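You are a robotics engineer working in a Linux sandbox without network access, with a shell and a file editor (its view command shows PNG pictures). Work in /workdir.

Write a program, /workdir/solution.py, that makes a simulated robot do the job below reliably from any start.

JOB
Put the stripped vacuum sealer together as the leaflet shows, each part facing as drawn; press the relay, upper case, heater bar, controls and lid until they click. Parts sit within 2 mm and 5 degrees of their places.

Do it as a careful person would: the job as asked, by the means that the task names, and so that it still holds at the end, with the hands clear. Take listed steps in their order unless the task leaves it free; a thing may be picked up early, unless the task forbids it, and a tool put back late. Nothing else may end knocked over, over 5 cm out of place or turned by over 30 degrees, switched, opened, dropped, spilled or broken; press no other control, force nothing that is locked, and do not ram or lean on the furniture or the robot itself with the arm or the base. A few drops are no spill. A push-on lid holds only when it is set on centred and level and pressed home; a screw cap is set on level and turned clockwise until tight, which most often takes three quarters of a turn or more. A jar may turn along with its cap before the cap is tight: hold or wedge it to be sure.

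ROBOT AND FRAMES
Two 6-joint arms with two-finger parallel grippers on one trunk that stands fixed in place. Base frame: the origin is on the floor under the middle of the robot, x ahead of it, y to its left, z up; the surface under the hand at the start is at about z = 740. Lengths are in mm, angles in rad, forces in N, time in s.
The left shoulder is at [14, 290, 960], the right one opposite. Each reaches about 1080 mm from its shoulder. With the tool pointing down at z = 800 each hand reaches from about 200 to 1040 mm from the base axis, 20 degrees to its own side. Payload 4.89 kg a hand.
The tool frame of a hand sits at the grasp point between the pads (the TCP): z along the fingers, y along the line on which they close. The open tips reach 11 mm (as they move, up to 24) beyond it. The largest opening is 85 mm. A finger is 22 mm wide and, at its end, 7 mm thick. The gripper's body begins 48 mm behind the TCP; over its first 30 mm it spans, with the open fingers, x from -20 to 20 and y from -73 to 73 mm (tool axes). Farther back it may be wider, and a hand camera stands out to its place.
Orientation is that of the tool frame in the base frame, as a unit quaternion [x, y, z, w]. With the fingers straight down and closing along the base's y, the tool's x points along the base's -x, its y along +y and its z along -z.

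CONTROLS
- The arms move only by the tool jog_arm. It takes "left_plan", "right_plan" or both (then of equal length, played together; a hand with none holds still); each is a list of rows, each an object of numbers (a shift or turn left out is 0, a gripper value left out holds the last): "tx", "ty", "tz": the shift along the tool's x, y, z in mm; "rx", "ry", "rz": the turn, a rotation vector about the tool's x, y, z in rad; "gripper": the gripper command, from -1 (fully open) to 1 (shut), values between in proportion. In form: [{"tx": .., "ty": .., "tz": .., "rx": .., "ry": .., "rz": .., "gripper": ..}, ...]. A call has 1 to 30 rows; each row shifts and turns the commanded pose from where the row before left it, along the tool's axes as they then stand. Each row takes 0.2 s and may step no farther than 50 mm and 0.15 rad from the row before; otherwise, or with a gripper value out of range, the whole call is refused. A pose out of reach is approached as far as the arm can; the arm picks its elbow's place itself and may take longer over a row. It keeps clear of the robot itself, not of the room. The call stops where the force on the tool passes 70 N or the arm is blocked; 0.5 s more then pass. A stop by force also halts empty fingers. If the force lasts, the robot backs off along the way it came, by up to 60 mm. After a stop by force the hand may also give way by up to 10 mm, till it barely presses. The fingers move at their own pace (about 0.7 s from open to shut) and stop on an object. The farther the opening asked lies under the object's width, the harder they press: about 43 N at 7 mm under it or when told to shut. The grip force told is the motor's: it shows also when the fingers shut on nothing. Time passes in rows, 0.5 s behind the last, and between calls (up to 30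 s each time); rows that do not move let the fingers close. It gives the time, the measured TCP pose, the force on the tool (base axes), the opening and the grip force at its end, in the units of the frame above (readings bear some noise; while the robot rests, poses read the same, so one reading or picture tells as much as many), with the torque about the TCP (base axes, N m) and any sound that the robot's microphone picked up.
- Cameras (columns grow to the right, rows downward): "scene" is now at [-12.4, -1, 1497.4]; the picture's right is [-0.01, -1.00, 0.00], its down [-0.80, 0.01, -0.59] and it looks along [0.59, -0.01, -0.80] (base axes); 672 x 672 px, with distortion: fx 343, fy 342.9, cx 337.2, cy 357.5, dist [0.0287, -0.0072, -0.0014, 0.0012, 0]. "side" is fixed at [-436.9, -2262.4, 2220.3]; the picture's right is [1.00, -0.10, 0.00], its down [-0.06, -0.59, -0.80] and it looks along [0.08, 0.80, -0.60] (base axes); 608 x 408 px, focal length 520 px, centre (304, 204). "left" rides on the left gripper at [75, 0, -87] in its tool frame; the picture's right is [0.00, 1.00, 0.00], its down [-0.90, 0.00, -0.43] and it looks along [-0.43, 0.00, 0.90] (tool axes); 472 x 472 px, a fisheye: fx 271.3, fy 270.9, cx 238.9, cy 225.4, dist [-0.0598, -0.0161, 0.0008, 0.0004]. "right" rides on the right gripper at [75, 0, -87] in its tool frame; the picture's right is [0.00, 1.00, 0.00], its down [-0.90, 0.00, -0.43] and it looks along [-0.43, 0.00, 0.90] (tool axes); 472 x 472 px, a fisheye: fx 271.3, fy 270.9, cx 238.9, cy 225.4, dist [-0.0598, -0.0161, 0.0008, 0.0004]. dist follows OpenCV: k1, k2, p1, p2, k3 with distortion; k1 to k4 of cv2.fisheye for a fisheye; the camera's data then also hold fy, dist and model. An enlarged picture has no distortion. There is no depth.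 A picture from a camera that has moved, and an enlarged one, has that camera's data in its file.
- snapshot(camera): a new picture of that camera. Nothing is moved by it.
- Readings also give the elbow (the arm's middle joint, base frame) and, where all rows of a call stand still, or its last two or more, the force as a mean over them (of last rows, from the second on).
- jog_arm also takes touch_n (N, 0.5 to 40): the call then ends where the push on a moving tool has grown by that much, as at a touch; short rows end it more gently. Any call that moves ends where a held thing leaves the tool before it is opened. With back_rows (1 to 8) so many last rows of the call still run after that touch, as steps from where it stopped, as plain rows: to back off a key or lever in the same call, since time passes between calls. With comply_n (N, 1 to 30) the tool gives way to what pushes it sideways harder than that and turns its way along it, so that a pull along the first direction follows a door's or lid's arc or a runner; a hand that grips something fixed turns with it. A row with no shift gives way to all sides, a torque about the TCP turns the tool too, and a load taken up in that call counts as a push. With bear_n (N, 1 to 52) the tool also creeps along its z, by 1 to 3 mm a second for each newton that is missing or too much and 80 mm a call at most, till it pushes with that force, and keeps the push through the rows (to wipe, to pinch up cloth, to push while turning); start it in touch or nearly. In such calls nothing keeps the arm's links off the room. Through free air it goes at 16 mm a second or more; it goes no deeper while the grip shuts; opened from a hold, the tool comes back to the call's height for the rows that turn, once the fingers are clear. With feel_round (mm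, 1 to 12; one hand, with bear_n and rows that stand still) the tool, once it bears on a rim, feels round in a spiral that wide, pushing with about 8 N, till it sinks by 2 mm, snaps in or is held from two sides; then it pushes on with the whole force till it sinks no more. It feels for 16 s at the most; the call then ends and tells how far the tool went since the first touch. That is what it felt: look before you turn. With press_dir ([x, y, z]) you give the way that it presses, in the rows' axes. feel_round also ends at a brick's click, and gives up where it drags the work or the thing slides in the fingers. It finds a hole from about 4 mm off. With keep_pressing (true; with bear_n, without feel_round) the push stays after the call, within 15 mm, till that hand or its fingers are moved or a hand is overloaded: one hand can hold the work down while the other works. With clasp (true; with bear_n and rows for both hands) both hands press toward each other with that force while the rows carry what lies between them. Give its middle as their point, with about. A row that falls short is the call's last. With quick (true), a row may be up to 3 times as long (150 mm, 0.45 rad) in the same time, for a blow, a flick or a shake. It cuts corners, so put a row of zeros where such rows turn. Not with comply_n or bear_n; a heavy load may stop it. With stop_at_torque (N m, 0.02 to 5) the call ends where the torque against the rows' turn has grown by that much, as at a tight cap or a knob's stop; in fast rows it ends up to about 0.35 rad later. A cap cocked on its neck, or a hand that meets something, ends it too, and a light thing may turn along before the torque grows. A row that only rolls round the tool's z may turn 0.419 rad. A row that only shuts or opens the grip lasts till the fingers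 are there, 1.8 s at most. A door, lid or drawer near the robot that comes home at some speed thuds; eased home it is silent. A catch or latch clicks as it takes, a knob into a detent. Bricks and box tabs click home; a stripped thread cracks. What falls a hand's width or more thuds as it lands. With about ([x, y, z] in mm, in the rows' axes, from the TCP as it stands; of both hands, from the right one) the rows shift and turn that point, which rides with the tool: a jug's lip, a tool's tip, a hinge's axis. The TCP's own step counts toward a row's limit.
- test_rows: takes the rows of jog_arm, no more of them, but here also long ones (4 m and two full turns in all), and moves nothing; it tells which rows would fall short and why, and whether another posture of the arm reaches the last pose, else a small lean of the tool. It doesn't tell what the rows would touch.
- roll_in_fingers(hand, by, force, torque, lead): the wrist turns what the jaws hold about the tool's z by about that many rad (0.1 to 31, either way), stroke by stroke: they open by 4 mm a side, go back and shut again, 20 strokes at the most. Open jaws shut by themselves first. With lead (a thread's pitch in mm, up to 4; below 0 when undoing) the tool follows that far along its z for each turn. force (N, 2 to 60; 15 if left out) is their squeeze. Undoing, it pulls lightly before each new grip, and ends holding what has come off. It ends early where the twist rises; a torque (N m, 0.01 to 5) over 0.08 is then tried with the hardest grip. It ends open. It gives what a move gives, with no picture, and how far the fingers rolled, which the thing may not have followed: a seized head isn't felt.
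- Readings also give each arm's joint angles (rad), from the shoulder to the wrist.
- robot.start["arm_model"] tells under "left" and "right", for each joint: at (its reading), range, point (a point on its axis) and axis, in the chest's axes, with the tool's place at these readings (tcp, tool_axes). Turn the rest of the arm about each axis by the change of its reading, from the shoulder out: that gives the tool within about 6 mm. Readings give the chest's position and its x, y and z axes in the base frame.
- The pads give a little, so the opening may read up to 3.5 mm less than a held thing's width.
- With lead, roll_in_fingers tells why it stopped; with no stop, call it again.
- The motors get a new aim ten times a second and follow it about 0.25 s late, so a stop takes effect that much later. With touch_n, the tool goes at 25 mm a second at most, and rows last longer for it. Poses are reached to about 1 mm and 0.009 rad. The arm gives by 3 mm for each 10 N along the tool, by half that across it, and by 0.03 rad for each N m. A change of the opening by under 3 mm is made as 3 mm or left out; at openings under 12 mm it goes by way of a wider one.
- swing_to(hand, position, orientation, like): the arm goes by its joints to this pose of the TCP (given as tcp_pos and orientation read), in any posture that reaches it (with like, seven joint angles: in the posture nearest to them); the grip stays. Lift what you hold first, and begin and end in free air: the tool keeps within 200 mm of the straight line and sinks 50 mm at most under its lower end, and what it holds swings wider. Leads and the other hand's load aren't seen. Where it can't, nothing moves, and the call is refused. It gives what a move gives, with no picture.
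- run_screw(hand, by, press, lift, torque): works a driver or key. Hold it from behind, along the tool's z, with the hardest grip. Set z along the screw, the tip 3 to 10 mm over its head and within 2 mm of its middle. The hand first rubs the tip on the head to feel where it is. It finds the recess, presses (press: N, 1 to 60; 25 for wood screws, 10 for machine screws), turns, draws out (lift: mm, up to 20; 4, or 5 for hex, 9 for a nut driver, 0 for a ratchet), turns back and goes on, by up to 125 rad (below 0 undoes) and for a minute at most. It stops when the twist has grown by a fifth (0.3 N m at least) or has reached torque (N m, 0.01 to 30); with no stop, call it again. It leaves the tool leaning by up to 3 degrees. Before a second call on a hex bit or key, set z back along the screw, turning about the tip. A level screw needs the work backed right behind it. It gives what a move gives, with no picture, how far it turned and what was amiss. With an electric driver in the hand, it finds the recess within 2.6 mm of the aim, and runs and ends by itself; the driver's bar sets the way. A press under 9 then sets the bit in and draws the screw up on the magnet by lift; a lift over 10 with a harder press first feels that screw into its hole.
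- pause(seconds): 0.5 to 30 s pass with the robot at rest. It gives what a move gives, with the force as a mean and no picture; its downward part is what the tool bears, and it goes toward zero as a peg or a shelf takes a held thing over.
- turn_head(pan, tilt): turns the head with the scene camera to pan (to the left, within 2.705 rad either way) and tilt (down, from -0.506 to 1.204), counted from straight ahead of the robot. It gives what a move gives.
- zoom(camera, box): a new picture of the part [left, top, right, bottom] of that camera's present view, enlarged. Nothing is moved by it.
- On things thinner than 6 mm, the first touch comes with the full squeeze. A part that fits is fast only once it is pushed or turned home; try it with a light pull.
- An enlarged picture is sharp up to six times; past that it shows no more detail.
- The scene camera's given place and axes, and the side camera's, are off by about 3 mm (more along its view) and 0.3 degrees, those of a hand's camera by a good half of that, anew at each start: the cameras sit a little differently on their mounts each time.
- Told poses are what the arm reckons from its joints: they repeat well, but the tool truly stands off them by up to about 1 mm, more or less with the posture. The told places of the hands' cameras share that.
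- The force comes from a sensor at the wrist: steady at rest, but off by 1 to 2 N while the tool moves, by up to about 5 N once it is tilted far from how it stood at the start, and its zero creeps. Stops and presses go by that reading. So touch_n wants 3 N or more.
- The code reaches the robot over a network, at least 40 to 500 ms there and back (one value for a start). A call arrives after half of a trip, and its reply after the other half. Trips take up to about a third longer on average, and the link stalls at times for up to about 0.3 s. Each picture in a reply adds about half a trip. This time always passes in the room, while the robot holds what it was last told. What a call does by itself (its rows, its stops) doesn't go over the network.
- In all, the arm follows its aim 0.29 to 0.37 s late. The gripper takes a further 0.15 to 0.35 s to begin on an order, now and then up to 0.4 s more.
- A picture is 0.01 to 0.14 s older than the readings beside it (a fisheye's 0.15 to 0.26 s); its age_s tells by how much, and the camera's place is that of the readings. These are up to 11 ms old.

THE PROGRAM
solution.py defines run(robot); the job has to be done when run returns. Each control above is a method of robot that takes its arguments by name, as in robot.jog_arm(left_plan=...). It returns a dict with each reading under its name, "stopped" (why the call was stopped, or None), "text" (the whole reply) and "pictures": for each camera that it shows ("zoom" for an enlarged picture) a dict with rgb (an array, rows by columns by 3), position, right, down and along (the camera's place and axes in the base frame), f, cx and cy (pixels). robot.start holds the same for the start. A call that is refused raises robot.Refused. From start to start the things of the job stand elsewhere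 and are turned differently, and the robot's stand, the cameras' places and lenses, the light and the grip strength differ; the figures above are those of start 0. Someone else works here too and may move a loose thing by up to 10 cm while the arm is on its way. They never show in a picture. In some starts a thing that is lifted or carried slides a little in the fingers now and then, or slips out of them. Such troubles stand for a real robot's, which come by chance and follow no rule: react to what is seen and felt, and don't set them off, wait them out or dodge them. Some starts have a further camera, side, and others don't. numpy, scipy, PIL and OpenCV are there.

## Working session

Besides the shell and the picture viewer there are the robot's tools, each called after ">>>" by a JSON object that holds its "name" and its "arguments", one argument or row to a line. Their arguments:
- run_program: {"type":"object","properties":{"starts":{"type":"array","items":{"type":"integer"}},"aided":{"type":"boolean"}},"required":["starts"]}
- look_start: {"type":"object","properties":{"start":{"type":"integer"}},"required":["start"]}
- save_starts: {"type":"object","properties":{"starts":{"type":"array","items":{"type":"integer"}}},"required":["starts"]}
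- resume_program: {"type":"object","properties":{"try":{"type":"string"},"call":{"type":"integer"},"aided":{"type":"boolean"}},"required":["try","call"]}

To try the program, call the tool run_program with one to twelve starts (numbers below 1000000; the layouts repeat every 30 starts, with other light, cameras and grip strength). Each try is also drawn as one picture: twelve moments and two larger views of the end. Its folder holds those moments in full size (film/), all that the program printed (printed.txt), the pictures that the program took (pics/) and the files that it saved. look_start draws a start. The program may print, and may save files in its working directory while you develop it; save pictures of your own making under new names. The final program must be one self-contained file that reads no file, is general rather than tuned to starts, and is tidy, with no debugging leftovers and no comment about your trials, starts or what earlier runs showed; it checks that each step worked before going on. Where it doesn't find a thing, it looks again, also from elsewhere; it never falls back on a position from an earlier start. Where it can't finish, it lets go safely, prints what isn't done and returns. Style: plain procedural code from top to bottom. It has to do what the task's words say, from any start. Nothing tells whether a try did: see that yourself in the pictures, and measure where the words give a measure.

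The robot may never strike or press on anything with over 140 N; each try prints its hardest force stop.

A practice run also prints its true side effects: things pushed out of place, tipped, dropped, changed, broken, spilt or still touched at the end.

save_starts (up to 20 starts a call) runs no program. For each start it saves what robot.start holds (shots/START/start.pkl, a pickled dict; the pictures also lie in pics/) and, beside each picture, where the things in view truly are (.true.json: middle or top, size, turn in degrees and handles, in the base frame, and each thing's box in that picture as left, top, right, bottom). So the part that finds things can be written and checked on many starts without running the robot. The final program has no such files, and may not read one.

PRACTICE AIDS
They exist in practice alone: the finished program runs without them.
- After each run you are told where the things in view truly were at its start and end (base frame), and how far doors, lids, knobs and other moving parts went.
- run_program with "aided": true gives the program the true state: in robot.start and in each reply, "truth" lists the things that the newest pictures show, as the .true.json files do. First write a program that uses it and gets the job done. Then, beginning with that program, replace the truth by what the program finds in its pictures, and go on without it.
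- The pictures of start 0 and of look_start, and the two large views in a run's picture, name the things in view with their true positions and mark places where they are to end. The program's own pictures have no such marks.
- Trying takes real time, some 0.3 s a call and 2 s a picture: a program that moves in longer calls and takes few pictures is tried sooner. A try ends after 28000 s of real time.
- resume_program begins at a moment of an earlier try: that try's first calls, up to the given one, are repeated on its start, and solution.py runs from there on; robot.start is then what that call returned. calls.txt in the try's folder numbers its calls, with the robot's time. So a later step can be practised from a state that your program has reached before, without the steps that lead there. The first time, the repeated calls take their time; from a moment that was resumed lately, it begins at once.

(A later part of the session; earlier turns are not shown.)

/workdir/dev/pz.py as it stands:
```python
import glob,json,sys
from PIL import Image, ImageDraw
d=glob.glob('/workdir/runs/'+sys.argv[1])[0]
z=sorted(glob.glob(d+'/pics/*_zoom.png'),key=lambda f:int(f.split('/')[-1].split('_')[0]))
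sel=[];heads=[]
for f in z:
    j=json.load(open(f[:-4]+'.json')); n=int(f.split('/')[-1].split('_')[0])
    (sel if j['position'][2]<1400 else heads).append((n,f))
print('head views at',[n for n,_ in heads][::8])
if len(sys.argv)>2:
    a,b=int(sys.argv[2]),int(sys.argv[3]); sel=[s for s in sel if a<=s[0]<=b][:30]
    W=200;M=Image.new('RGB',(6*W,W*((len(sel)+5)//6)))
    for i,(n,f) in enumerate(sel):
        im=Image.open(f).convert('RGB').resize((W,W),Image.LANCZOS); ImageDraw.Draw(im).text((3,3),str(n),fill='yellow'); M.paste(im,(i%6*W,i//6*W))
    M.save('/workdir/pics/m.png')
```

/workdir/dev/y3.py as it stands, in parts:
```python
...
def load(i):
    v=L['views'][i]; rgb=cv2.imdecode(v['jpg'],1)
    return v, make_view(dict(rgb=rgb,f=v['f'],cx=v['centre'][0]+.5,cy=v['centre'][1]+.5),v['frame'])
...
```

```bash
cd /workdir && sed -n 1262,1720p solution.py
```

```text
def upright(frame):
    return frame[2, 2] > 0.9


def heading(way):
    return np.arctan2(way[1], way[0])


def grasp_pose(tips, yaw, tilt, span):
    return tool_pose(tips, yaw, tilt) @ pose((0, 0, -tip(span)))


def level_ways(model, frame):
    """The level axes of a resting part, each way round, across which the fingers can span it."""
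    axes = [k for k in range(3) if abs(frame[2, k]) < 0.5]
    return [s * unit(frame[:3, k] * (1, 1, 0)) for k, other in (axes, axes[::-1]) for s in (-1, 1)
            if model['size'][other] < 74]


def centred_grasp(model, frame, tips, yaw, tilt):
    """A grasp that is centred on what lies between the pads, with the width of that."""
    tool = tool_pose(tips, yaw, tilt)
    x, y, _ = carry(inverse(tool) @ frame, model['points']).T
    y = y[np.abs(x) < PAD_WIDTH / 2]
    return tool @ pose((0, (y.min() + y.max()) / 2, -tip(np.ptp(y)))), round(np.ptp(y), 1), 0


def seating_grasps(kind, frame):
    return [(frame @ grasp_pose((x, y, z), (quarters + flip) * QUARTER, 0, span), span, 0)
            for x, y, z, quarters, span in HOLDS[kind] for flip in (0, 2)]


def turning_grasps(kind, frame):
    """Slanted grasps from which a quarter turn of the hand about its closing line stands the part up.
    Where there are none, the turn sets it on another side or on its flat end, from which there are."""
    model, grasps = MODELS[kind], []
    middle, ways = carry(frame, model['middle']), level_ways(model, frame)
    for way in [way for way in ways if way @ frame[:3, 2] > 0.7] or [
            way for way in ways if model['symmetry'] > 1 or way @ frame[:3, 0] < 0.7]:
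        foot, low = (box_corners(model, frame) @ np.column_stack([way, UP])).min(0)
        for yaw, tilt in ((heading(-way), -0.62), (heading(way), QUARTER - 0.62)):
            sine, cosine = abs(np.sin(tilt)), np.cos(tilt)
            out = max(foot + 1.2 + PAD_WIDTH / 2 * cosine - middle @ way, -6 * sine)
            up = max(low + 1.2 + PAD_WIDTH / 2 * sine - middle[2], -6 * cosine)
            grasps.append(centred_grasp(model, frame, middle + out * way + up * UP, yaw, tilt))
    return grasps


def leaning_grasp(model, frame, hold, span, aside, tilt, roll):
    """An upright grasp shifted aside, leant about the fingertips and raised till they clear the table and the part.
    A roll lifts one pad, which must still bite."""
    tips = carry(hold, (aside, 0, tip(span))) - 3 * abs(tilt) * UP
    tool = nudge(grasp_pose(tips, yaw_and_tilt(hold)[0], tilt, span), tips, np.r_[0, 0, 0, roll * hold[:3, 0]])
    pads = carry(tool, [(x, s * (span / 2 + y), tip(span + 14)) for x in (-10, 10) for s in (-1, 1) for y in (7, 13)])
    rise = max(box_corners(model, frame)[:, 2].min() + 1 - pads[:, 2].min(), 0)
    while (tilt or roll) and rise < 15 and true_gaps(model, frame, pads + rise * UP).min() < 0.5:
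        rise += 1
    tool = raised(tool, rise)
    x, y, z = carry(inverse(tool) @ frame, model['points']).T
    bite = tip(span) - z[(np.abs(x) < 9) & (y * np.sign(tool[2, 1]) > span / 2 - 8)].min(initial=tip(span))
    drawback = 10 * abs(tilt) + min(abs(aside), 15) + rise + abs(roll) * (300 + 200 * max(5 - bite, 0))
    return tool, span + 6 * abs(roll), drawback


def fetching_grasps(kind, frame):
    """Any grasps, leaning and off-centre ones too, by which the part can be brought to a better place."""
    model = MODELS[kind]
    holds = seating_grasps(kind, frame) if upright(frame) else [
        centred_grasp(model, frame, carry(frame, model['middle']) - depth * UP, heading(way), 0)
        for way in level_ways(model, frame) for depth in (3, -1)]
    grasps, ends = [], [-0.43, 0.43] if is_long(model) and not is_broad(model) else []
    for hold, span, _ in holds:
        asides = [-8, 8] + [end * np.ptp(box_corners(model, frame) @ hold[:3, 0]) for end in ends]
        grasps += [leaning_grasp(model, frame, hold, span, aside, 0, 0) for aside in asides]
        inward = np.sign(np.cross(UP, hold[:3, 0]) @ hold[:3, 3])
        grasps += [leaning_grasp(model, frame, hold, span, 0, tilt, inward * roll) for tilt in (0, -0.4, 0.4, -0.7, 0.7)
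                   for roll in ((0, 0.2, 0.35) if model['symmetry'] < 4 else (0,))]
    return grasps


def unease(job, hand, tool):
    """What speaks against a tool pose: strain, reaching across, and earlier mishaps near it."""
    mishaps = [(np.linalg.norm((frame - tool)[:2, 3]), np.trace(frame[:3, :3].T @ tool[:3, :3]) > 2.9)
               for other, frame in job['shunned'] if other == hand]
    return (max(strain(job, hand, tool), strain(job, hand, raised(tool, 70)))
            + sum(6 * (apart < 120) + 30 * (apart < 40 and parallel) for apart, parallel in mishaps)
            + 0.02 * max(100 - SIDE[hand] * tool[1, 3], 0) + abs(wrist(hand, tool)['roll']))


def homes(job, seat):
    """The poses in which a part is at home on its seat."""
    return [job['case']['pose'] @ pose(seat['place']) @ twin for twin in twins(MODELS[seat['kind']])[::-1]]


def plans(job, thing, frame, seat, hands, fetching=False):
    """The ways to take up a part that lies at the given pose, the best first."""
    level = levelled(MODELS[thing['kind']], frame)
    purpose, grasps = ('seat', seating_grasps) if upright(level) else ('turn', turning_grasps)
    if fetching:
        purpose, grasps = 'fetch', fetching_grasps
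    found = []
    for tool, span, drawback in grasps(thing['kind'], level):
        hold = inverse(level) @ tool
        tool = frame @ hold
        crowded, opening = min((crowding(job, carry(tool, hand_points(span + room)), thing) + cost, span + room)
                               for room, cost in ((14, 0), (7, 3)))
        swept = grid((-10, -opening / 2), (10, opening / 2), 2.5, tip(span) - 4)
        crowded += crowding(job, carry(tool, swept), thing)
        for hand in hands:
            cost = crowded + drawback + unease(job, hand, tool) + job['detour'] * fetching
            if purpose == 'seat' and job['case']['pose'] is not None:
                cost += min(unease(job, hand, home @ hold) for home in homes(job, seat))
            found.append(dict(cost=cost, hand=hand, hold=hold, span=span, opening=opening, purpose=purpose))
    return sorted(found, key=lambda plan: plan['cost'])


def best_plan(job, thing, seat, hands):
    found = [] if perched(job, thing) else plans(job, thing, thing['pose'], seat, hands)[:1]
    if not found or found[0]['cost'] > job['detour']:
        found += plans(job, thing, thing['pose'], seat, hands, True)[:1]
    if not found:
        lose(job, thing, 'lies so that it cannot be gripped')
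    return min(found, key=lambda plan: plan['cost'])


# ---------------------------------------------------------------- taking parts up and putting them down

SQUEEZE = {'gasket': 6}
WEIGHT = {'pump': 1.3, 'transformer': 3.1, 'upper case': 3.3, 'lid': 1.5}


def lose(job, thing, why):
    job['refuted'].append(middle_of(job, thing))
    if not thing['strayed']:
        thing['last'] = middle_of(job, thing)
    thing['pose'] = None
    raise Hitch(f'the {thing["kind"]} {why}')


def misfit(job, thing, frame):
    """How far a part at a pose would sink into or float over what is under it."""
    model, known = MODELS[thing['kind']], known_shapes(job, thing)
    points = carry(frame, model['points'])
    gap = min(points[:, 2].min() - TABLE, *(true_gaps(other, place, points).min() for other, place in known))
    under = (true_gaps(model, frame, carry(place, other['points'])).min() for other, place in known)
    return max(-gap, min(gap, *under))


def evidence(views, sheet, model, frame, merit, others):
    """How well a fitted pose explains the views: by its colours, and the more the more of its edges show."""
    edges = sum(model['weight'][edges_in(view, model, frame, others)[0]].sum() for view in views)
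    marks = stencil(model, frame, sheet['frame'][:3, 3], others)
    colours = likeness(sheet, model, frame, marks, np.zeros((1, 3)))[1, 0]
    return max(merit - 0.3, 0.01) * edges ** 0.7 * colours


def ranked(job, thing, views, sheet, frames, others):
    """Fit poses of a part to two views, freely along the first one's line of sight: (rating, pose), the best first."""
    model, eye, fits = MODELS[thing['kind']], views[0]['frame'][:3, 3], []
    for frame in frames:
        axes = Rotation.align_vectors([unit(carry(frame, model['middle']) - eye)], [-UP])[0].as_matrix()
        frame, merit = refine(views, model, frame, (2.5, 2.5, 18, 0.08, 0.08, 0.05), others, axes)
        likely = np.abs(frame[2, :3]).max() / max(misfit(job, thing, frame) / 2, 1) ** 0.5
        fits.append((likely * evidence(views, sheet, model, frame, merit, others), frame))
    return sorted(fits, key=lambda entry: -entry[0])


def triangulate(job, hand, thing, first, sheet, frames):
    """Look at a part whose height is unsure from a second place; gives the pose that both views bear out best."""
    model, before = MODELS[thing['kind']], fingers(job, hand)
    aside = min((pose(s * 45 * unit(before[1][:3, 1] * (1, 1, 0)) + 10 * UP) @ aimed(job, hand) for s in (-1, 1)),
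                key=lambda tool: unease(job, hand, tool) + safe_height(job, hand, tool))
    travel(job, hand, [aside], settle=True)
    second = look(job, hand, box_corners(model, thing['pose']), 30)
    near_home = [home for seat in SEATS if seat['kind'] == thing['kind'] for home in homes(job, seat)[:1]
                 if gaps(model, home, middle_of(job, thing)) < 25]
    others = [before, fingers(job, hand), (job['built'], job['case']['pose'])]
    distinct = [frame for n, frame in enumerate(frames)
                if not any(alike(model, frame, other, 4) for other in frames[:n])]
    return ranked(job, thing, [first, second], sheet, near_home + distinct[:10], others)[0][1]


def glance(job, hand, thing, reach, any_side):
    """Search for a thing with the hand's camera, within reach of where it is thought to lie.
    Gives the view, its chart, what else is in it and the finds."""
    model, middle = model_of(job, thing), middle_of(job, thing)
    others = [fingers(job, hand)] + ([] if thing is job['case'] else [(job['built'], job['case']['pose'])])
    view = look(job, hand, box_corners(model, thing['pose']), reach + 6)
    step = np.clip(model['size'][:2].min() / 8, 1.6, 2.6 if any_side and model['size'][1] < 50 else 4)
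    cast = colour_cast(view['rgb'], job['cast'][hand], (0.12, 0.08))
    sheet = chart(view, cast, step / 1.6 / pixel_size(view, middle))
    places = grid(middle - reach, middle + reach, step, TABLE)
    if any_side:
        sheet = unexplained(sheet, known_shapes(job, thing))
        places = places[~hidden(*others[0], places, view['frame'][:3, 3])]
        return view, sheet, others, stray_sightings(job, view, sheet, thing, places, step, others)
    rest = pose((-middle[0], -middle[1], -TABLE)) @ thing['pose']
    return view, sheet, others, sightings(view, sheet, model, [rest], places, step, others)


def locate(job, hand, thing, reach, any_side=False):
    """Find a thing's exact pose with the hand's camera."""
    model, middle, expected = model_of(job, thing), middle_of(job, thing), thing['pose']
    view, sheet, others, found = glance(job, hand, thing, reach, any_side)
    least = max(0.16 * 0.8 ** (job['searches'] * any_side), FAINTEST)
    if not found or found[0][0] < (FAINTEST if any_side and overlaps(job, thing, found[0][1]) else least):
        lose(job, thing, 'is not where it was seen')
    thing['pose'] = levelled(model, found[0][1])
    if np.abs(middle_of(job, thing) - middle)[:2].max() > 30:
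        raise Hitch(f'the {thing["kind"]} lies elsewhere')
    if perched(job, thing):
        frame = triangulate(job, hand, thing, view, sheet, [expected, *(frame for _, frame in found)])
        thing['pose'] = frame if is_broad(model) else levelled(model, frame)
        return view
    views = study(job, hand, model, thing['pose'], 4)
    doubt = (7 if is_long(model) else 3, 3, 0, 0, 0, 8 / model['size'].max())
    fits = []
    for rating, frame in found[:6 if any_side else 3]:
        if rating > 0.55 * found[0][0] and not (any_side and overlaps(job, thing, frame)):
            frame, merit = refine(views, model, frame, doubt, others, spin((0, 0, heading(frame[:3, 0]))))
            reversed_since = frame[:2, 2] @ expected[:2, 2] < -0.7
            fits.append((evidence(views, sheet, model, frame, merit, others) / (1 + 0.5 * reversed_since)
                         if any_side else merit, frame))
    thing['pose'] = max(fits, key=lambda entry: entry[0], default=found[0])[1]
    return views[0]


def overlook(job, spot, yaw):
    """Bring the hand that is best placed high over a spot; tells which hand it is."""
    _, hand, tool = min(((unease(job, hand, tool), hand, tool) for hand in SIDE for tool in (
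        tool_pose(spot + 170 * UP, yaw + flip) for flip in (0, np.pi))), key=lambda option: option[0])
    hover(job, hand, raised(tool, max(safe_height(job, hand, tool) - tool[2, 3], 0)))
    return hand


def vantage(job, hand, thing, grasp):
    """A pose near a grasp from which the camera looks straight down on a part, or along a long part.
    It leans toward the shoulder if the part lies far out."""
    model, yaw = MODELS[thing['kind']], yaw_and_tilt(grasp)[0]
    top = np.r_[middle_of(job, thing)[:2], box_corners(model, thing['pose'])[:, 2].max()]
    if not is_long(model):
        tools = {turn: tool_pose(top + (55 + 0.2 * model['size'].max()) * UP, yaw + turn)
                 @ pose(-job['mount'][hand][:3, 3] * (1, 1, 0)) for turn in np.arange(-6, 6) * np.pi / 6}
    elif upright(thing['pose']):
        tools = {0: tool_pose(grasp[:3, 3] + 110 * UP, yaw)}
    else:
        tools = {turn: tool_pose(top + 110 * UP, yaw + turn) for turn in (-QUARTER, QUARTER)}
    across = unit(np.cross(UP, shoulder(hand) - top))
    options = [(2 * abs(turn) + 250 * lean, nudge(tool, top, np.r_[60 * lean * UP, lean * across]))
               for turn, tool in tools.items() for lean in (0, 0.15, 0.3, 0.45, 0.6)]
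    return min(options, key=lambda option: option[0] + unease(job, hand, option[1])
               + crowding(job, carry(raised(option[1], -10), hand_points(70))))[1]


def examine(job, hand, thing, grasp):
    """Look at a part from near by, to know its place and which side is its foot.
    One that fell and may stand on its head is taken to do so: on its way round, it shows its foot."""
    model = MODELS[thing['kind']]
    hover(job, hand, vantage(job, hand, thing, grasp))
    view = locate(job, hand, thing, 45 if thing['strayed'] or model['size'][0] > 60 else 20, thing['strayed'])
    if perched(job, thing):
        return
    aside = (middle_of(job, thing) - view['frame'][:3, 3]) * (1, 1, 0)
    if thing['kind'] in PLAIN and here(job, hand)[2, 2] < -0.995:
        if np.linalg.norm(aside) > 4:
            travel(job, hand, [pose(aside) @ aimed(job, hand)], settle=True)
            view = locate(job, hand, thing, 8, thing['strayed'])
        thing['pose'] = foot_found(view, model, thing['pose'])
    thing['fell'] = thing['fell'] and upright(thing['pose']) and thing['kind'] in SAME_FROM_ABOVE
    if thing['fell']:
        thing['pose'] = thing['pose'] @ nudge(np.eye(4), model['middle'], np.r_[0, 0, 0, np.pi, 0, 0])


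def gripped(job):
    """The held part's pose."""
    return here(job, job['load']['hand']) @ job['load']['held']


def miss(job, thing, plan, why):
    """Give up a grip."""
    grip(job, plan['hand'], plan['opening'])
    if perched(job, thing):
        lose(job, thing, why)
    thing['strayed'] = True
    raise Hitch(f'the {thing["kind"]} {why}')


def close_on(job, thing, plan):
    """Grip a part and note how it sits in the fingers."""
    hand, tool, span, unsure = plan['hand'], thing['pose'] @ plan['hold'], plan['span'], perched(job, thing)
    hover(job, hand, raised(tool, 6 * unsure), plan['opening'], 40)
    if unsure:
        unloaded = borne(job, hand)
        move(job, hand, [raised(tool, -1)], pace=1, touch_n=4)
    grip(job, hand, max(span - SQUEEZE.get(thing['kind'], 10 + 8 * unsure), 0))
    if not -4.8 - 8 * unsure < finger_gap(job, hand) - span < 2.5 + 8 * unsure or finger_gap(job, hand) < 5:
        miss(job, thing, plan, 'was not between the fingers')
    model = shape(gasket(finger_gap(job, hand) / 36)) if thing['kind'] == 'gasket' else MODELS[thing['kind']]
    tool = here(job, hand)
    slip = inverse(tool) @ thing['pose'] @ plan['hold']
    squared = tool @ pose(slip[:3, 3] * (1, 0, 1), spin(spin_of(slip) * (0, 1, 0))) @ inverse(plan['hold'])
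    others = [fingers(job, hand), (job['built'], job['case']['pose'])]
    frame, merit = refine(study(job, hand, model, squared, 4 + 8 * unsure), model, squared,
                          (3 + 3 * unsure, 0.8, 8 * unsure, 0, 0.3 * unsure, 0.012), others,
                          spin((0, 0, yaw_and_tilt(tool)[0])))
    if 0 < merit < 0.3 and not unsure:
        miss(job, thing, plan, 'was not gripped as planned')
    job['load'] = dict(plan, thing=thing, model=model, held=inverse(tool) @ frame, width=finger_gap(job, hand))
    thing.update(pose=None, handled=True)
    if unsure:
        start = aimed(job, hand)
        travel(job, hand, [raised(start, 20)], pace=4)
        if borne(job, hand) - unloaded > WEIGHT.get(thing['kind'], 0.5) + 1.5:
            move(job, hand, [start], pace=2, touch_n=8)
            release(job, plan['opening'] - span)
            raise Hitch(f'something came up with the {thing["kind"]}')
        travel(job, hand, [raised(start, 60)], pace=10)


def make_room(job, thing, seat, limit):
    """Push a part with the shut fingertips to where it is easier to grip, if that costs less than the limit."""
    model, frame = MODELS[thing['kind']], thing['pose']
    corners, options = box_corners(model, frame), []
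    turns = heading(frame[:3, np.abs(frame[2, :2]).argmin()]) + QUARTER * np.arange(4)
    for way in (np.array([np.cos(turn), np.sin(turn), 0]) for turn in turns):
        tips = np.r_[middle_of(job, thing)[:2], corners[:, 2].min() + 5] - (np.ptp(corners @ way) / 2 + 14) * way
        cost, hand, tool = min(((crowding(job, carry(tool, hand_points(0))) + unease(job, hand, tool), hand, tool)
                                for hand in SIDE for tool in (grasp_pose(tips, turn, 0, 0) for turn in turns)),
                               key=lambda option: option[0])
        for far in (18, 36, 54, 72):
            after = pose(far * way) @ frame
            cost += 5 + crowding(job, carry(raised(after, 5), model['points'][::4]), thing) / 3
            options.append((cost + sum(plan['cost'] for plan in plans(job, thing, after, seat, SIDE, True)[:1]),
                            hand, tool, (far + 5) * way))
    cost, hand, tool, by = min(options, key=lambda option: option[0])
    if cost > limit:
        return
    hover(job, hand, tool, 0, 40)
    shift(job, hand, by, pace=2, touch_n=6)
    thing.update(pose=pose((here(job, hand) - tool)[:3, 3] - 5 * unit(by)) @ frame, strayed=True)
    shift(job, hand, 45 * UP - 3 * unit(by))
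    raise Hitch(f'the {thing["kind"]} needed more room')


def take(job, thing, seat):
    """Take up a part in the best way that is open; a way that fails is shunned from then on.
    A part that is hemmed in, or was twice gripped in vain, is pushed aside; after two more grips it is sought anew."""
    plan = best_plan(job, thing, seat, SIDE)
    hand, tool = plan['hand'], thing['pose'] @ plan['hold']
    try:
        if not thing.pop('known', False):
            examine(job, hand, thing, tool)
            plan = best_plan(job, thing, seat, [hand])
            tool = thing['pose'] @ plan['hold']
        job['grips'] += 1
        if job['grips'] % 6 == 0:
            lose(job, thing, 'could not be taken up')
        if job['grips'] % 6 == 3:
            make_room(job, thing, seat, np.inf)
        if plan['cost'] > 200 and not perched(job, thing):
            make_room(job, thing, seat, plan['cost'] / 2)
        close_on(job, thing, plan)
    except Hitch:
        job['shunned'].append((hand, tool))
        raise
    job.update(searches=0, grips=0)
    return plan


def release(job, room):
    load = job['load']
    load['thing']['pose'] = gripped(job)
    grip(job, load['hand'], load['span'] + room)
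    job['load'] = None


def free_spots(job, model, near):
    """Places on the table with room round them for a part and the fingers, those near a point first."""
    spots = grid((320, -450), (720, 450), 25, TABLE)
    turns = np.arange(16) * np.pi / 8
    ring = np.column_stack([np.cos(turns), np.sin(turns), 0 * turns])
    taken = sum((skyline(job, (spots[:, None] + radius * ring).reshape(-1, 3)) > TABLE).reshape(len(spots), -1).sum(1)
                * 60 / radius for radius in np.arange(10, model['size'].max() / 2 + 75, 15))
    chosen = []
    for spot in spots[np.argsort(taken + 0.01 * np.linalg.norm(spots - near, axis=1))]:
        if len(chosen) < 5 and all(np.linalg.norm(spot - other) > 90 for other in chosen):
            chosen.append(spot)
    return chosen


def put_down(job, seat, stand_up=False):
    """Set the held part on a free place from which it is easy to take again."""
    load = job['load']
    hand, thing, model = load['hand'], load['thing'], MODELS[load['thing']['kind']]
    axes = gripped(job)[:3, :3]
    if stand_up:
        tool = here(job, hand)
        axes = spin(tool[:3, 1] * -np.sign(yaw_and_tilt(tool)[1]) * QUARTER) @ axes
    rest = resting(model, spin_of(levelled(model, pose(axes=axes))))
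    points = bulk(job, hand, None)
    options = []
    for spot in free_spots(job, model, (460, 180 * SIDE[hand], TABLE)) + thing['first']:
        for yaw in np.arange(12) * np.pi / 6:
            frame = flat(*spot, yaw) @ rest
            tool = frame @ inverse(load['held'])
            options.append((crowding(job, carry(raised(tool, 1), points)) + unease(job, hand, tool), frame))
    options = sorted(options, key=lambda option: option[0])[:24]
    frame = min(options, key=lambda option: option[0] + sum(
        plan['cost'] for plan in plans(job, thing, option[1], seat, SIDE)[:1]))[1]
    tool = frame @ inverse(load['held'])
    hover(job, hand, raised(tool, 30 if thing['strayed'] or abs(tool[2, 1]) > 0.1 else 14), None)
    move(job, hand, [raised(tool, -12)], pace=1, touch_n=4)
    release(job, 14)
    thing['pose'] = pose(np.r_[middle_of(job, thing)[:2] - carry(frame, model['middle'])[:2], 0]) @ frame
    thing['known'] = np.abs(frame[2, :3]) @ model['size'] > 80
    shift(job, hand, 45 * UP)


# ---------------------------------------------------------------- fitting parts
# A seat: the part, where its foot is at home in the lower case's frame, how far it goes in, and whether it clicks.

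SEATS = [dict(kind=kind, place=place, depth=depth, clicks=clicks) for kind, place, depth, clicks in [
    ('valve', (90, 40, 6), 6, False), ('pump', (0, 40, 6), 6, False), ('transformer', (-94, 40, 6), 6, False),
    ('pipe', (60, 40, 33), 8, False),
    ('filter', (100, -25, 6), 6, False), ('relay', (48, -25, 6), 6, True), ('board', (-52, -25, 11), 8, False),
    ('upper case', (0, 0, 20), 8, True),
    ('tray', (0, -21, 34), 8, False), ('heater', (0, -55, 34), 8, True),
    ('gasket', (0, -21, 38), 10, False),
    ('knob', (-97, 42, 62), 10, True), ('catch', (-129, -30, 34), 8, True), ('catch', (129, -30, 34), 8, True),
    ('blue key', (102, 42, 57), 5, True), ('orange key', (67, 42, 57), 5, True), ('green key', (32, 42, 57), 5, True),
    ('display', (-30, 42, 56.5), 5.5, True),
    ('lid', (0, -30.4, 35.6), 6.4, True),
]]
BLUNT = {'tray': 3, 'gasket': 1.2}  # how far short of the recess's end their own end is dipped in
COVERS = ('upper case', 'lid')
TOPS = {'pump': [(30, 0, 35)], 'pipe': [(0, 0, 16.2)], 'upper case': [(0, -2, DECK)],
        'tray': [(-82, 0, 14), (82, 0, 14)], 'gasket': [(-90, 0, 12), (90, 0, 12)]}
PRESS = 34
LOOKOUTS = np.array([(x, y, 0) for x in (200, -80) for y in (-300, 250)])  # from the middle of the case


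def build(job):
    """The shape of the sealer as far as it is put together."""
    pieces = SHAPES['lower case']
    for seat in sorted(job['done'], key=SEATS.index):
        if seat['kind'] == 'upper case':
            pieces = [block(0, 0, 280, 132, 0, 20, 'dark')]
        pieces = pieces + [moved(piece, seat['place']) for piece in SHAPES[seat['kind']]]
    job['built'] = dict(shape(pieces), symmetry=1)


def sight_case(job):
    """Look at the case from near by, which also shows how far off the head's camera is. Gives the hand and its view."""
    case = job['case']
    seen = middle_of(job, case)
    hand = overlook(job, seen, heading(case['pose'][:3, 1]))
    view = locate(job, hand, case, 28)
    off = (seen - middle_of(job, case))[:2]
    if not job['case_sighted'] and np.linalg.norm(job['slant'] + off) < 28:
```

```bash
cd /workdir && sed -n 1720,2004p solution.py
```

```text
    if not job['case_sighted'] and np.linalg.norm(job['slant'] + off) < 28:
        job['slant'] = job['slant'] + off
        for thing in placed_things(job, case):
            thing['pose'] = pose((*-off, 0)) @ thing['pose']
    job['case_sighted'] = True
    return hand, view


def new_thing(kind):
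    return dict(kind=kind, pose=None, first=[], last=None, strayed=False, fell=False, handled=False)


def all_in_place(job):
    """See whether the parts that lie loose in their seats are still there; those that are not count as lost."""
    hand, view = sight_case(job)
    others, gone = [fingers(job, hand), (job['built'], job['case']['pose'])], []
    usual = refit_case(job, [view], others[:1], 1)
    for seat in job['done']:
        model, home = MODELS[seat['kind']], homes(job, seat)[-1]
        if (not seat['clicks'] and len(edges_in(view, model, home, others)[0]) > 20
                and fit([view], model, home, 3 * (0.5,) + 3 * (0.005,), (0.6, 0.4), others)[1] < 0.5 * usual):
            gone.append(seat)
            job['loose'].append(dict(new_thing(seat['kind']), last=home[:3, 3], fell=True, handled=True))
    job.update(done=[seat for seat in job['done'] if seat not in gone], disturbed=False)
    build(job)
    return not gone


def refit_case(job, views, others, reach):
    """Draw the case's pose onto the views; gives the share of its edges that they bear out."""
    frame, merit = refine(views, job['built'], job['case']['pose'], (reach, reach, 0, 0, 0, reach ** 2 / 600), others)
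    job['case']['pose'] = flat(*frame[:2, 3], TABLE, heading(frame[:3, 0]))
    return merit


def refit_load(job, views):
    """See whether the held part has slid in the fingers; the freer a slide is, the better it has to fit."""
    load = job['load']
    tool, pitch = here(job, load['hand']), 5 / load['model']['size'].max()
    fits = [refine(views, load['model'], gripped(job), (x, 0.3, z, 0.002, turn, 0.003), [fingers(job, load['hand'])],
                   tool[:3, :3]) for x, z, turn in ((0.3, 0.3, 0.002), (0.3, 8, pitch), (6, 8, pitch))]
    best = np.argmax(np.array([merit for _, merit in fits]) - (0, 0.12, 0.22))
    if fits[best][1] < 0.35 and not load['thing']['strayed']:
        load['thing']['strayed'] = True
        raise Hitch(f'the {load["thing"]["kind"]} has slid in the fingers')
    if best:
        load['held'] = inverse(tool) @ fits[best][0]


def seated_tool(job, seat):
    """The tool pose that puts the held part at home, turned the way that suits the arm."""
    load, now = job['load'], aimed(job, job['load']['hand'])
    return min((home @ inverse(load['held']) for home in homes(job, seat)), key=lambda tool: unease(
        job, load['hand'], tool) + 1.5 * np.linalg.norm(spin_of(tool @ inverse(now))))


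def still_to_go(job, seat):
    """How far the held part is above its seat."""
    return gripped(job)[2, 3] - TABLE - seat['place'][2]


def line_up(job, seat):
    """Look at the part and its seat together, more widely too if little of the case shows, and bring the one
    straight over the other."""
    load = job['load']
    hand, model = load['hand'], load['model']
    views = study(job, hand, model, raised(gripped(job), -seat['depth'] / 2), 14)
    refit_load(job, views)
    if seat['kind'] != 'upper case':
        others = [fingers(job, hand), (model, gripped(job))]
        if len(edges_in(views[0], job['built'], job['case']['pose'], others)[0]) < 80:
            views.append(look(job, hand, box_corners(model, gripped(job)), 60))
        refit_case(job, views, others, 1.8)
    tool, foot = raised(seated_tool(job, seat), still_to_go(job, seat)), load['held'][:3, 3]
    for _ in range(3):
        trim(job, hand, tool, foot)
        if np.abs(carry(tool - here(job, hand), foot)[:2]).max() < 0.6:
            break


def bring_over(job, seat):
    """Carry the held part over the case, make sure that the case is there, and lower the part to near its seat."""
    load = job['load']
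    hand, model = load['hand'], load['model']
    aside = -110 * job['case']['pose'][:3, 1] * (seat['kind'] == 'upper case')
    tool = seated_tool(job, seat)
    travel(job, hand, flight(job, hand, pose(aside) @ tool, [tool]), settle=True)
    view = look(job, hand, carry(job['case']['pose'], [seat['place']]), 110)
    if refit_case(job, [view], [fingers(job, hand), (model, gripped(job))], 4) < 0.35:
        lose(job, job['case'], 'is not where it was seen')
    tool = seated_tool(job, seat)
    if aside.any():
        travel(job, hand, [raised(tool, still_to_go(job, seat))])
    travel(job, hand, [raised(tool, seat['depth'] + 5)], pace=3, settle=True, touch_n=6)


def sink(job, seat, force):
    shift(job, job['load']['hand'], -UP * (still_to_go(job, seat) + 6 + force / 2), pace=1, touch_n=force)
    return still_to_go(job, seat)


def tuck_in(job, seat):
    """For a long part without lead-in: dip one end into the recess, feel for its sides, slide to its end and lower
    the rest. If the recess's end does not push back, feel more widely."""
    load = job['load']
    hand, tool, foot, dip = load['hand'], seated_tool(job, seat), load['held'][:3, 3], 0.05
    rise, short = dip * load['model']['size'][0] / 2, -BLUNT[seat['kind']]
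    for sweep in (1.6, 2.6, 3.2):
        steps = [(short, 0, 7 + rise, dip), *((short, aside, 1 + rise, dip) for aside in (0, sweep, -sweep, 0)),
                 (2.6, 0, 1 + rise, dip), (2.6, 0, rise / 2, dip / 2), (2.2, 0, 0.5, 0)]
        frames = [tool @ nudge(np.eye(4), foot, np.array([x, y, -up, 0, -pitch, 0])) for x, y, up, pitch in steps]
        if move(job, hand, frames, pace=0.6, touch_n=15) or job['read'][hand + '_contact_force'] @ tool[:3, 0] < -1:
            return


def insert(job, seat):
    """Lower the held part into its seat, press it home once it has entered, and let go."""
    hand, clicks, entered = job['load']['hand'], job['clicks'], seat['depth'] - 2
    bring_over(job, seat)
    for attempt in range(4):
        line_up(job, seat)
        if seat['kind'] in BLUNT:
            tuck_in(job, seat)
        left = sink(job, seat, 10)
        if left > entered and attempt:
            jog(job, hand, [{}] * 3, bear_n=12, feel_round=3)
            left = still_to_go(job, seat)
        elif entered < left < entered + 1:
            left = sink(job, seat, 16)
        if left < entered and job['clicks'] == clicks and (seat['clicks'] or left > 0.8):
            left = sink(job, seat, PRESS if seat['clicks'] else 20)
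        if left < (entered if attempt else 2.9) or job['clicks'] > clicks:
            release(job, 3.5 if seat['kind'] == 'lid' else 8)
            travel(job, hand, [raised(aimed(job, hand), 25)])
            return
        travel(job, hand, [raised(aimed(job, hand), seat['depth'] + 5 - left)], pace=4, settle=True)
    raise Hitch(f'the {seat["kind"]} did not go into its seat')


def press(job, hand, seat, top):
    """Push on a point of a part in its seat with the shut fingertips; gives how far it stands proud."""
    point = carry(job['case']['pose'], np.add(seat['place'], top))
    tool = grasp_pose(point, yaw_and_tilt(aimed(job, hand))[0], 0, 0)
    travel(job, hand, [raised(tool, 20)])
    grip(job, hand, 0)
    travel(job, hand, [raised(tool, 11)], settle=True)
    move(job, hand, [raised(tool, -20 if seat['clicks'] else -8)], pace=1, touch_n=40 if seat['clicks'] else 8)
    proud = here(job, hand)[2, 3] - tool[2, 3]
    travel(job, hand, [raised(tool, 20)])
    return proud


def prove(job, hand, thing, seat, clicks):
    """Make sure that a part is home: by its click, or by feeling its height if it makes none."""
    if job['clicks'] > clicks:
        return
    model = MODELS[seat['kind']]
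    heights = [press(job, hand, seat, top) for top in TOPS.get(seat['kind'], [(0, 0, model['size'][2])])]
    level = max(np.abs(heights)) < 2
    if job['clicks'] > clicks or (level and not seat['clicks']):
        return
    thing['fell'] = True
    if min(heights) < -4:
        lose(job, thing, 'is not in its seat')
    home = min(homes(job, seat), key=lambda frame: np.linalg.norm(spin_of(frame @ inverse(thing['pose']))))
    thing['pose'] = raised(home, max(np.mean(heights), 0))
    thing.update(strayed=True, known=True)
    raise Hitch(f'the {thing["kind"]} is not home')


def search_again(job, thing):
    """Search for a lost part: by turns with the head's camera, and with a hand's where the head's may not see it."""
    corners = box_corners(job['built'], job['case']['pose'])
    spots = [thing['last'], (corners[:, 0].max(), corners[:, 1].mean()), corners.mean(0), *(corners.mean(0) + LOOKOUTS)]
    while thing['pose'] is None and job['case']['pose'] is not None and job['searches'] < 2 * len(spots):
        number, by_hand = divmod(job['searches'], 2)
        job['searches'] += 1
        if not by_hand:
            survey(job, 'aside' if number % 2 else 'high', thing)
        elif spots[number] is not None:
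            spot = np.r_[spots[number][:2], TABLE]
            hand = overlook(job, spot + 50 * UP, QUARTER)
            thing['pose'] = pose(spot) @ resting(MODELS[thing['kind']])
            believe(job, thing, glance(job, hand, thing, 150, True)[-1])
            map_clutter(job)


def recover(job, thing, seat):
    """After a hitch: get clear, find again what is lost, and put down what is held."""
    for hand in SIDE:
        if not job['parked'].get(hand):
            shift(job, hand, UP * max(TABLE + 150 - here(job, hand)[2, 3], 0))
    if job['load'] and finger_gap(job, job['load']['hand']) < job['load']['width'] - 1.5:
        thing.update(last=gripped(job)[:3, 3], fell=True)
        job.update(load=None, shunned=[], refuted=[])
    for place in ('high', 'aside', 'high'):
        if job['case']['pose'] is None:
            survey(job, place)
    if job['case']['pose'] is None:
        return
    if job['load']:
        put_down(job, seat)
    elif thing['pose'] is None:
        thing['strayed'] = True
        search_again(job, thing)


def fit_part(job, seat):
    """Fetch, stand up and fit one part, starting afresh after each hitch; tells whether the job can go on."""
    thing = max((thing for thing in job['loose'] if thing['kind'] == seat['kind']),
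                key=lambda thing: thing['pose'] is not None)
    job.update(shunned=[], refuted=[], searches=0, grips=0, detour=40)
    hitched = False
    for _ in range(24):
        try:
            if hitched or thing['pose'] is None or job['case']['pose'] is None:
                hitched = False
                recover(job, thing, seat)
            if thing['pose'] is None or job['case']['pose'] is None:
                return False
            if not job['case_sighted']:
                sight_case(job)
            if seat['kind'] in COVERS and job['disturbed'] and not perched(job, thing) and not all_in_place(job):
                return True
            plan = take(job, thing, seat)
            if plan['purpose'] != 'seat':
                put_down(job, seat, plan['purpose'] == 'turn')
                job['detour'] += 30 * (plan['purpose'] == 'fetch')
                continue
            clicks = job['clicks']
            insert(job, seat)
            prove(job, plan['hand'], thing, seat, clicks)
            job['loose'] = [other for other in job['loose'] if other is not thing]
            job['done'].append(seat)
            build(job)
            return True
        except (Hitch, job['robot'].Refused) as hitch:
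            print(f'{hitch}; trying again')
            job['disturbed'] = hitched = True
    return False


def begin(job):
    """Get the arms out of the way, check the cameras and find the parts."""
    build(job)
    job['robot'].turn_head(pan=0, tilt=0.9)
    for hand in SIDE:
        park(job, hand, 'high')
        calibrate(job, hand)
    job['lens']['scene'] = job['robot'].snapshot(camera='scene')['pictures']['scene']
    survey(job)


def finish(job):
    """Put down what is still held and take the hands clear."""
    for _ in range(4):
        try:
            if job['load']:
                put_down(job, to_do(job)[0])
            for hand in SIDE:
                park(job, hand, 'aside')
            return
        except (Hitch, job['robot'].Refused) as hitch:
            print(f'{hitch}; trying again')


def to_do(job):
    return [seat for seat in SEATS if seat not in job['done']]


def run(robot):
    job = dict(robot=robot, read=dict(robot.start), mount={}, cast={}, lens={}, parked={}, clicks=0, load=None,
               slant=np.zeros(2), clutter=np.zeros((1, 1)), done=[], refuted=[], shunned=[], disturbed=False,
               case=new_thing('lower case'), case_sighted=False, loose=[new_thing(seat['kind']) for seat in SEATS])
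    job['aim'] = {hand: here(job, hand)[:3, :3] for hand in SIDE}
    try:
        begin(job)
        for _ in range(len(SEATS) + 6):
            if not to_do(job) or not fit_part(job, to_do(job)[0]):
                break
    except Exception as trouble:
        print(f'Giving up: {trouble}')
    finish(job)
    missing = ', '.join(seat['kind'] for seat in to_do(job))
    print(f'Not fitted: {missing}' if missing else 'The sealer is put together.')
```

```bash
cd /workdir && python3 dev/pz.py 055_start85 100 190; cp pics/m.png pics/n.png; sed -n 75,125p runs/055_start85/calls.txt | awk '{printf "%s:%s:%s ", $1,$2,substr($4,1,4)} END{print ""}'; ls dev; python3 - <<'E'
import glob,json
for s in (85,88):
    d=f'/workdir/runs/055_start{s}'
    z=sorted(glob.glob(d+'/pics/*_zoom.png'),key=lambda f:int(f.split('/')[-1].split('_')[0]))
    print(s,[f.split('/')[-1].split('_')[0] for f in z if json.load(open(f[:-4]+'.json'))['position'][2]>1400])
E
```

```text
head views at [14, 149]
75:134.9:jog_ 76:138.8:jog_ 77:139.7:jog_ 78:140.5:test 79:147.2:jog_ 80:148.9:jog_ 81:149.0:zoom 82:149.3:zoom 83:149.9:test 84:152.2:jog_ 85:155.5:jog_ 86:157.0:jog_ 87:157.1:zoom 88:158.3:test 89:161.0:jog_ 90:163.9:jog_ 91:167.8:jog_ 92:169.1:jog_ 93:170.2:jog_ 94:170.9:test 95:173.2:jog_ 96:173.3:zoom 97:173.6:zoom 98:174.2:test 99:176.7:jog_ 100:179.9:jog_ 101:181.2:jog_ 102:181.3:zoom 103:182.4:test 104:184.1:jog_ 105:187.0:jog_ 106:190.9:jog_ 107:192.2:jog_ 108:193.3:jog_ 109:194.0:test 110:196.3:jog_ 111:196.4:zoom 112:196.7:zoom 113:197.3:test 114:199.7:jog_ 115:203.0:jog_ 116:204.3:jog_ 117:204.4:zoom 118:205.6:test 119:206.8:jog_ 120:207.9:jog_ 121:208.0:test 122:211.3:jog_ 123:211.4:test 124:215.1:jog_ 125:215.1:zoom 
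a1.py
a2.py
a3.py
a4.py
b1.py
b2.py
b3.py
ba.py
build.sh
c1.py
c2.py
c3.py
c4.py
d1.py
d2.py
d3.py
d4.py
d5.py
d6.py
drop.py
dropbuild.sh
e1.py
e2.py
e3.py
e4.py
e5.py
e6.py
ed.py
f1.py
f2.py
f3.py
f4.py
fin.py
fin2.py
final_055.py
hook.py
lib.py
m1.py
m10.py
m11.py
m12.py
m2.py
m3.pkl
m3.py
m4.py
m5.py
m6.py
m7.py
m8.py
m9.py
mont.py
p1.py
pz.py
q.py
r1.py
rect.py
res.py
s.py
sd.sh
smoke.py
sq.sh
st.py
st2.py
st3.py
sv.py
t1.py
tuck.sh
upto.py
v.py
w.py
w2.py
w3.py
w4.py
w5.py
x1.py
x2.py
xlib.py
y1.py
y2.py
y3.py
85 ['014', '015', '016', '017', '018', '019', '020', '021', '149', '150', '151', '152', '153', '154', '155', '156']
88 ['015', '016', '017', '018', '019', '020', '021', '022', '265', '266', '267', '269', '270', '271', '272', '273', '657', '658', '659', '660', '661', '662', '663', '664']
```

View /workdir/pics/n.png

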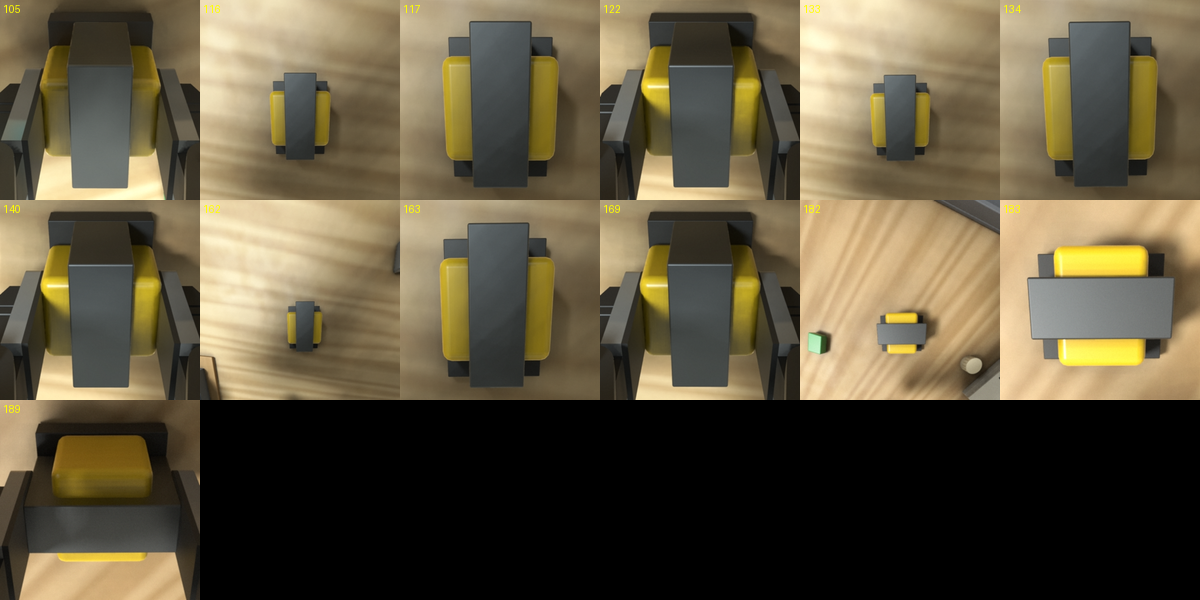

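```bash
cd /workdir && python3 - <<'E'
import re
for s in (85,87,88):
    L=[l.split() for l in open(f'runs/055_start{s}/calls.txt')]
    names=[l[3] for l in L]
    # head surveys = 8 zooms in a row
    i=0;out=[]
    while i<len(L)-8:
        if all(n=='zoom' for n in names[i:i+8]): out.append(i); i+=8
        else: i+=1
    print(s,len(L))
    for i in out[1:]:
        print('  ',' '.join(f'{l[0]}:{l[1]}:{l[3][:4]}' for l in L[max(i-14,0):i+1]))
E
cat > solution.py <<'E'
def run(robot):
    print('\n'.join(l for l in robot.start['text'].splitlines() if not any(w in l for w in ('joint','elbow','chest','head pan','torque'))))
E
```

```text
85 746
   111:196.4:zoom 112:196.7:zoom 113:197.3:test 114:199.7:jog_ 115:203.0:jog_ 116:204.3:jog_ 117:204.4:zoom 118:205.6:test 119:206.8:jog_ 120:207.9:jog_ 121:208.0:test 122:211.3:jog_ 123:211.4:test 124:215.1:jog_ 125:215.1:zoom
87 578
88 690
   216:437.9:zoom 217:438.7:test 218:441.9:jog_ 219:445.5:jog_ 220:447.3:jog_ 221:447.7:zoom 222:448.4:test 223:450.4:jog_ 224:451.8:jog_ 225:452.2:test 226:455.9:jog_ 227:456.3:test 228:462.4:jog_ 229:463.9:jog_ 230:464.3:zoom
   589:1227.0:jog_ 590:1230.4:jog_ 591:1232.2:jog_ 592:1232.6:zoom 593:1233.2:test 594:1237.0:jog_ 595:1237.4:zoom 596:1239.2:jog_ 597:1240.5:jog_ 598:1240.8:test 599:1244.4:jog_ 600:1244.8:test 601:1249.7:jog_ 602:1251.2:jog_ 603:1251.6:zoom
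```

>>> {"name": "resume_program", "arguments": {
  "try": "055_start85",
  "call": 119
}}

```text
start 85: the program ran to its end; ended at 207 s after 0 calls; force stops 0; side effects: none; picture: runs/057_start85/film.png
truly, at the start (base frame, mm): lower case middle [386.0, 21.0, 754.0], turned 18.0 degrees; transformer middle [658.0, -326.0, 759.0], turned -23.0 degrees; small pump middle [542.0, -421.0, 757.0], turned 72.0 degrees; air valve middle [482.0, -209.0, 757.0], turned -82.0 degrees; air filter middle [507.0, -151.0, 750.0], turned -75.0 degrees; air pipe middle [559.0, -338.0, 748.0], turned 21.0 degrees; control board middle [744.0, -277.0, 748.0], turned 75.0 degrees; drip tray middle [583.0, 333.0, 747.0], turned -3.0 degrees; oblong gasket middle [580.0, 279.0, 746.0], turned -1.0 degrees; relay middle [775.0, -405.0, 747.0], turned -5.0 degrees; upper case middle [685.0, -1.0, 766.0], turned -96.0 degrees; heater bar middle [489.0, 194.0, 746.0], turned -155.0 degrees; lid catch middle [342.0, -256.0, 746.0], turned -76.0 degrees; lid catch middle [555.0, -276.0, 746.0], turned 110.0 degrees; green key top middle [423.0, -190.0, 747.0], turned 109.0 degrees; orange key top middle [600.0, -192.0, 747.0], turned -153.0 degrees
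truly, at the end (base frame, mm): lower case middle [386.0, 21.0, 754.0], turned 18.0 degrees; transformer middle [420.0, -351.0, 759.0], turned 7.0 degrees; small pump middle [373.0, 59.0, 763.0], turned 18.0 degrees; air valve middle [459.0, 87.0, 763.0], turned 18.0 degrees; air filter middle [582.0, -103.0, 750.0], turned -72.0 degrees; air pipe middle [559.0, -338.0, 748.0], turned 21.0 degrees; control board middle [744.0, -277.0, 748.0], turned 75.0 degrees; drip tray middle [583.0, 333.0, 747.0], turned -3.0 degrees; oblong gasket middle [580.0, 279.0, 746.0], turned -1.0 degrees; relay middle [775.0, -405.0, 747.0], turned -5.0 degrees; upper case middle [685.0, -1.0, 766.0], turned -96.0 degrees; heater bar middle [489.0, 194.0, 746.0], turned -155.0 degrees; lid catch middle [342.0, -256.0, 746.0], turned -76.0 degrees; lid catch middle [555.0, -276.0, 746.0], turned 110.0 degrees; green key top middle [423.0, -190.0, 747.0], turned 109.0 degrees; orange key top middle [600.0, -192.0, 747.0], turned -153.0 degrees
t: 206.8
left_tcp_pos: [419.5, 660.0, 1030.6]
left_orientation: [0.0, 1.0, 0.0, 0.001]
left_contact_force: [0.4, 0.3, 0.1]
left_mean force: [0.22, 0.11, 0.09]
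left_width: 70.4
left_gripper_force: 0.1
right_tcp_pos: [419.2, -349.6, 829.2]
right_orientation: [-0.06, 0.998, 0.0, 0.001]
right_contact_force: [0.0, -0.1, -0.7]
right_mean force: [-0.97, 0.0, 0.46]
right_width: 25.6
right_gripper_force: 0.2
stopped in row 5 (right hand): the held thing left the tool; the commanded pose is now the measured one
```

>>> {"name": "resume_program", "arguments": {
  "try": "055_start88",
  "call": 223
}}

```text
start 88: the program ran to its end; ended at 451 s after 0 calls; force stops 0; side effects: none; picture: runs/058_start88/film.png
truly, at the start (base frame, mm): lower case middle [598.0, -3.0, 754.0], turned -89.0 degrees; transformer middle [557.0, -188.0, 759.0], turned -21.0 degrees; small pump middle [897.0, -304.0, 757.0], turned -91.0 degrees; air valve middle [952.0, -258.0, 757.0], turned 161.0 degrees; air filter middle [812.0, -385.0, 750.0], turned 67.0 degrees; air pipe middle [749.0, -207.0, 748.0], turned -82.0 degrees; control board middle [821.0, -204.0, 748.0], turned -89.0 degrees; drip tray middle [880.0, 397.0, 747.0], turned 179.0 degrees; oblong gasket middle [795.0, 341.0, 746.0], turned -175.0 degrees; relay middle [444.0, -291.0, 747.0], turned -133.0 degrees; upper case middle [786.0, 20.0, 766.0], turned -88.0 degrees; heater bar middle [534.0, 419.0, 746.0], turned 161.0 degrees; lid catch middle [779.0, -289.0, 746.0], turned 120.0 degrees; lid catch middle [555.0, -288.0, 746.0], turned 149.0 degrees; green key top middle [706.0, -376.0, 747.0], turned -57.0 degrees; orange key top middle [508.0, -257.0, 747.0], turned -127.0 degrees
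truly, at the end (base frame, mm): lower case middle [599.0, -3.0, 754.0], turned -89.0 degrees; transformer middle [636.0, 91.0, 765.0], turned -88.0 degrees; small pump middle [639.0, -2.0, 763.0], turned -88.0 degrees; air valve middle [641.0, -92.0, 763.0], turned 91.0 degrees; air filter middle [576.0, -104.0, 756.0], turned 71.0 degrees; air pipe middle [640.0, -63.0, 781.0], turned -88.0 degrees; control board middle [782.0, -178.0, 748.0], turned -83.0 degrees; drip tray middle [880.0, 397.0, 747.0], turned 179.0 degrees; oblong gasket middle [795.0, 341.0, 746.0], turned -175.0 degrees; relay middle [575.0, -51.0, 756.0], turned -89.0 degrees; upper case middle [786.0, 20.0, 766.0], turned -88.0 degrees; heater bar middle [534.0, 419.0, 746.0], turned 161.0 degrees; lid catch middle [779.0, -289.0, 746.0], turned 120.0 degrees; lid catch middle [555.0, -288.0, 746.0], turned 149.0 degrees; green key top middle [706.0, -376.0, 747.0], turned -57.0 degrees; orange key top middle [508.0, -257.0, 747.0], turned -127.0 degrees
t: 450.4
left_tcp_pos: [420.4, 659.5, 1029.4]
left_orientation: [0.0, 1.0, 0.0, 0.0]
left_contact_force: [-0.3, 0.5, 0.5]
left_width: 70.4
left_gripper_force: 0.0
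right_tcp_pos: [719.8, -100.6, 833.9]
right_orientation: [0.713, -0.701, 0.004, 0.001]
right_contact_force: [0.3, -1.5, 0.0]
right_width: 13.9
right_gripper_force: 0.1
stopped in row 6 (right hand): the held thing left the tool; the commanded pose is now the measured one
```

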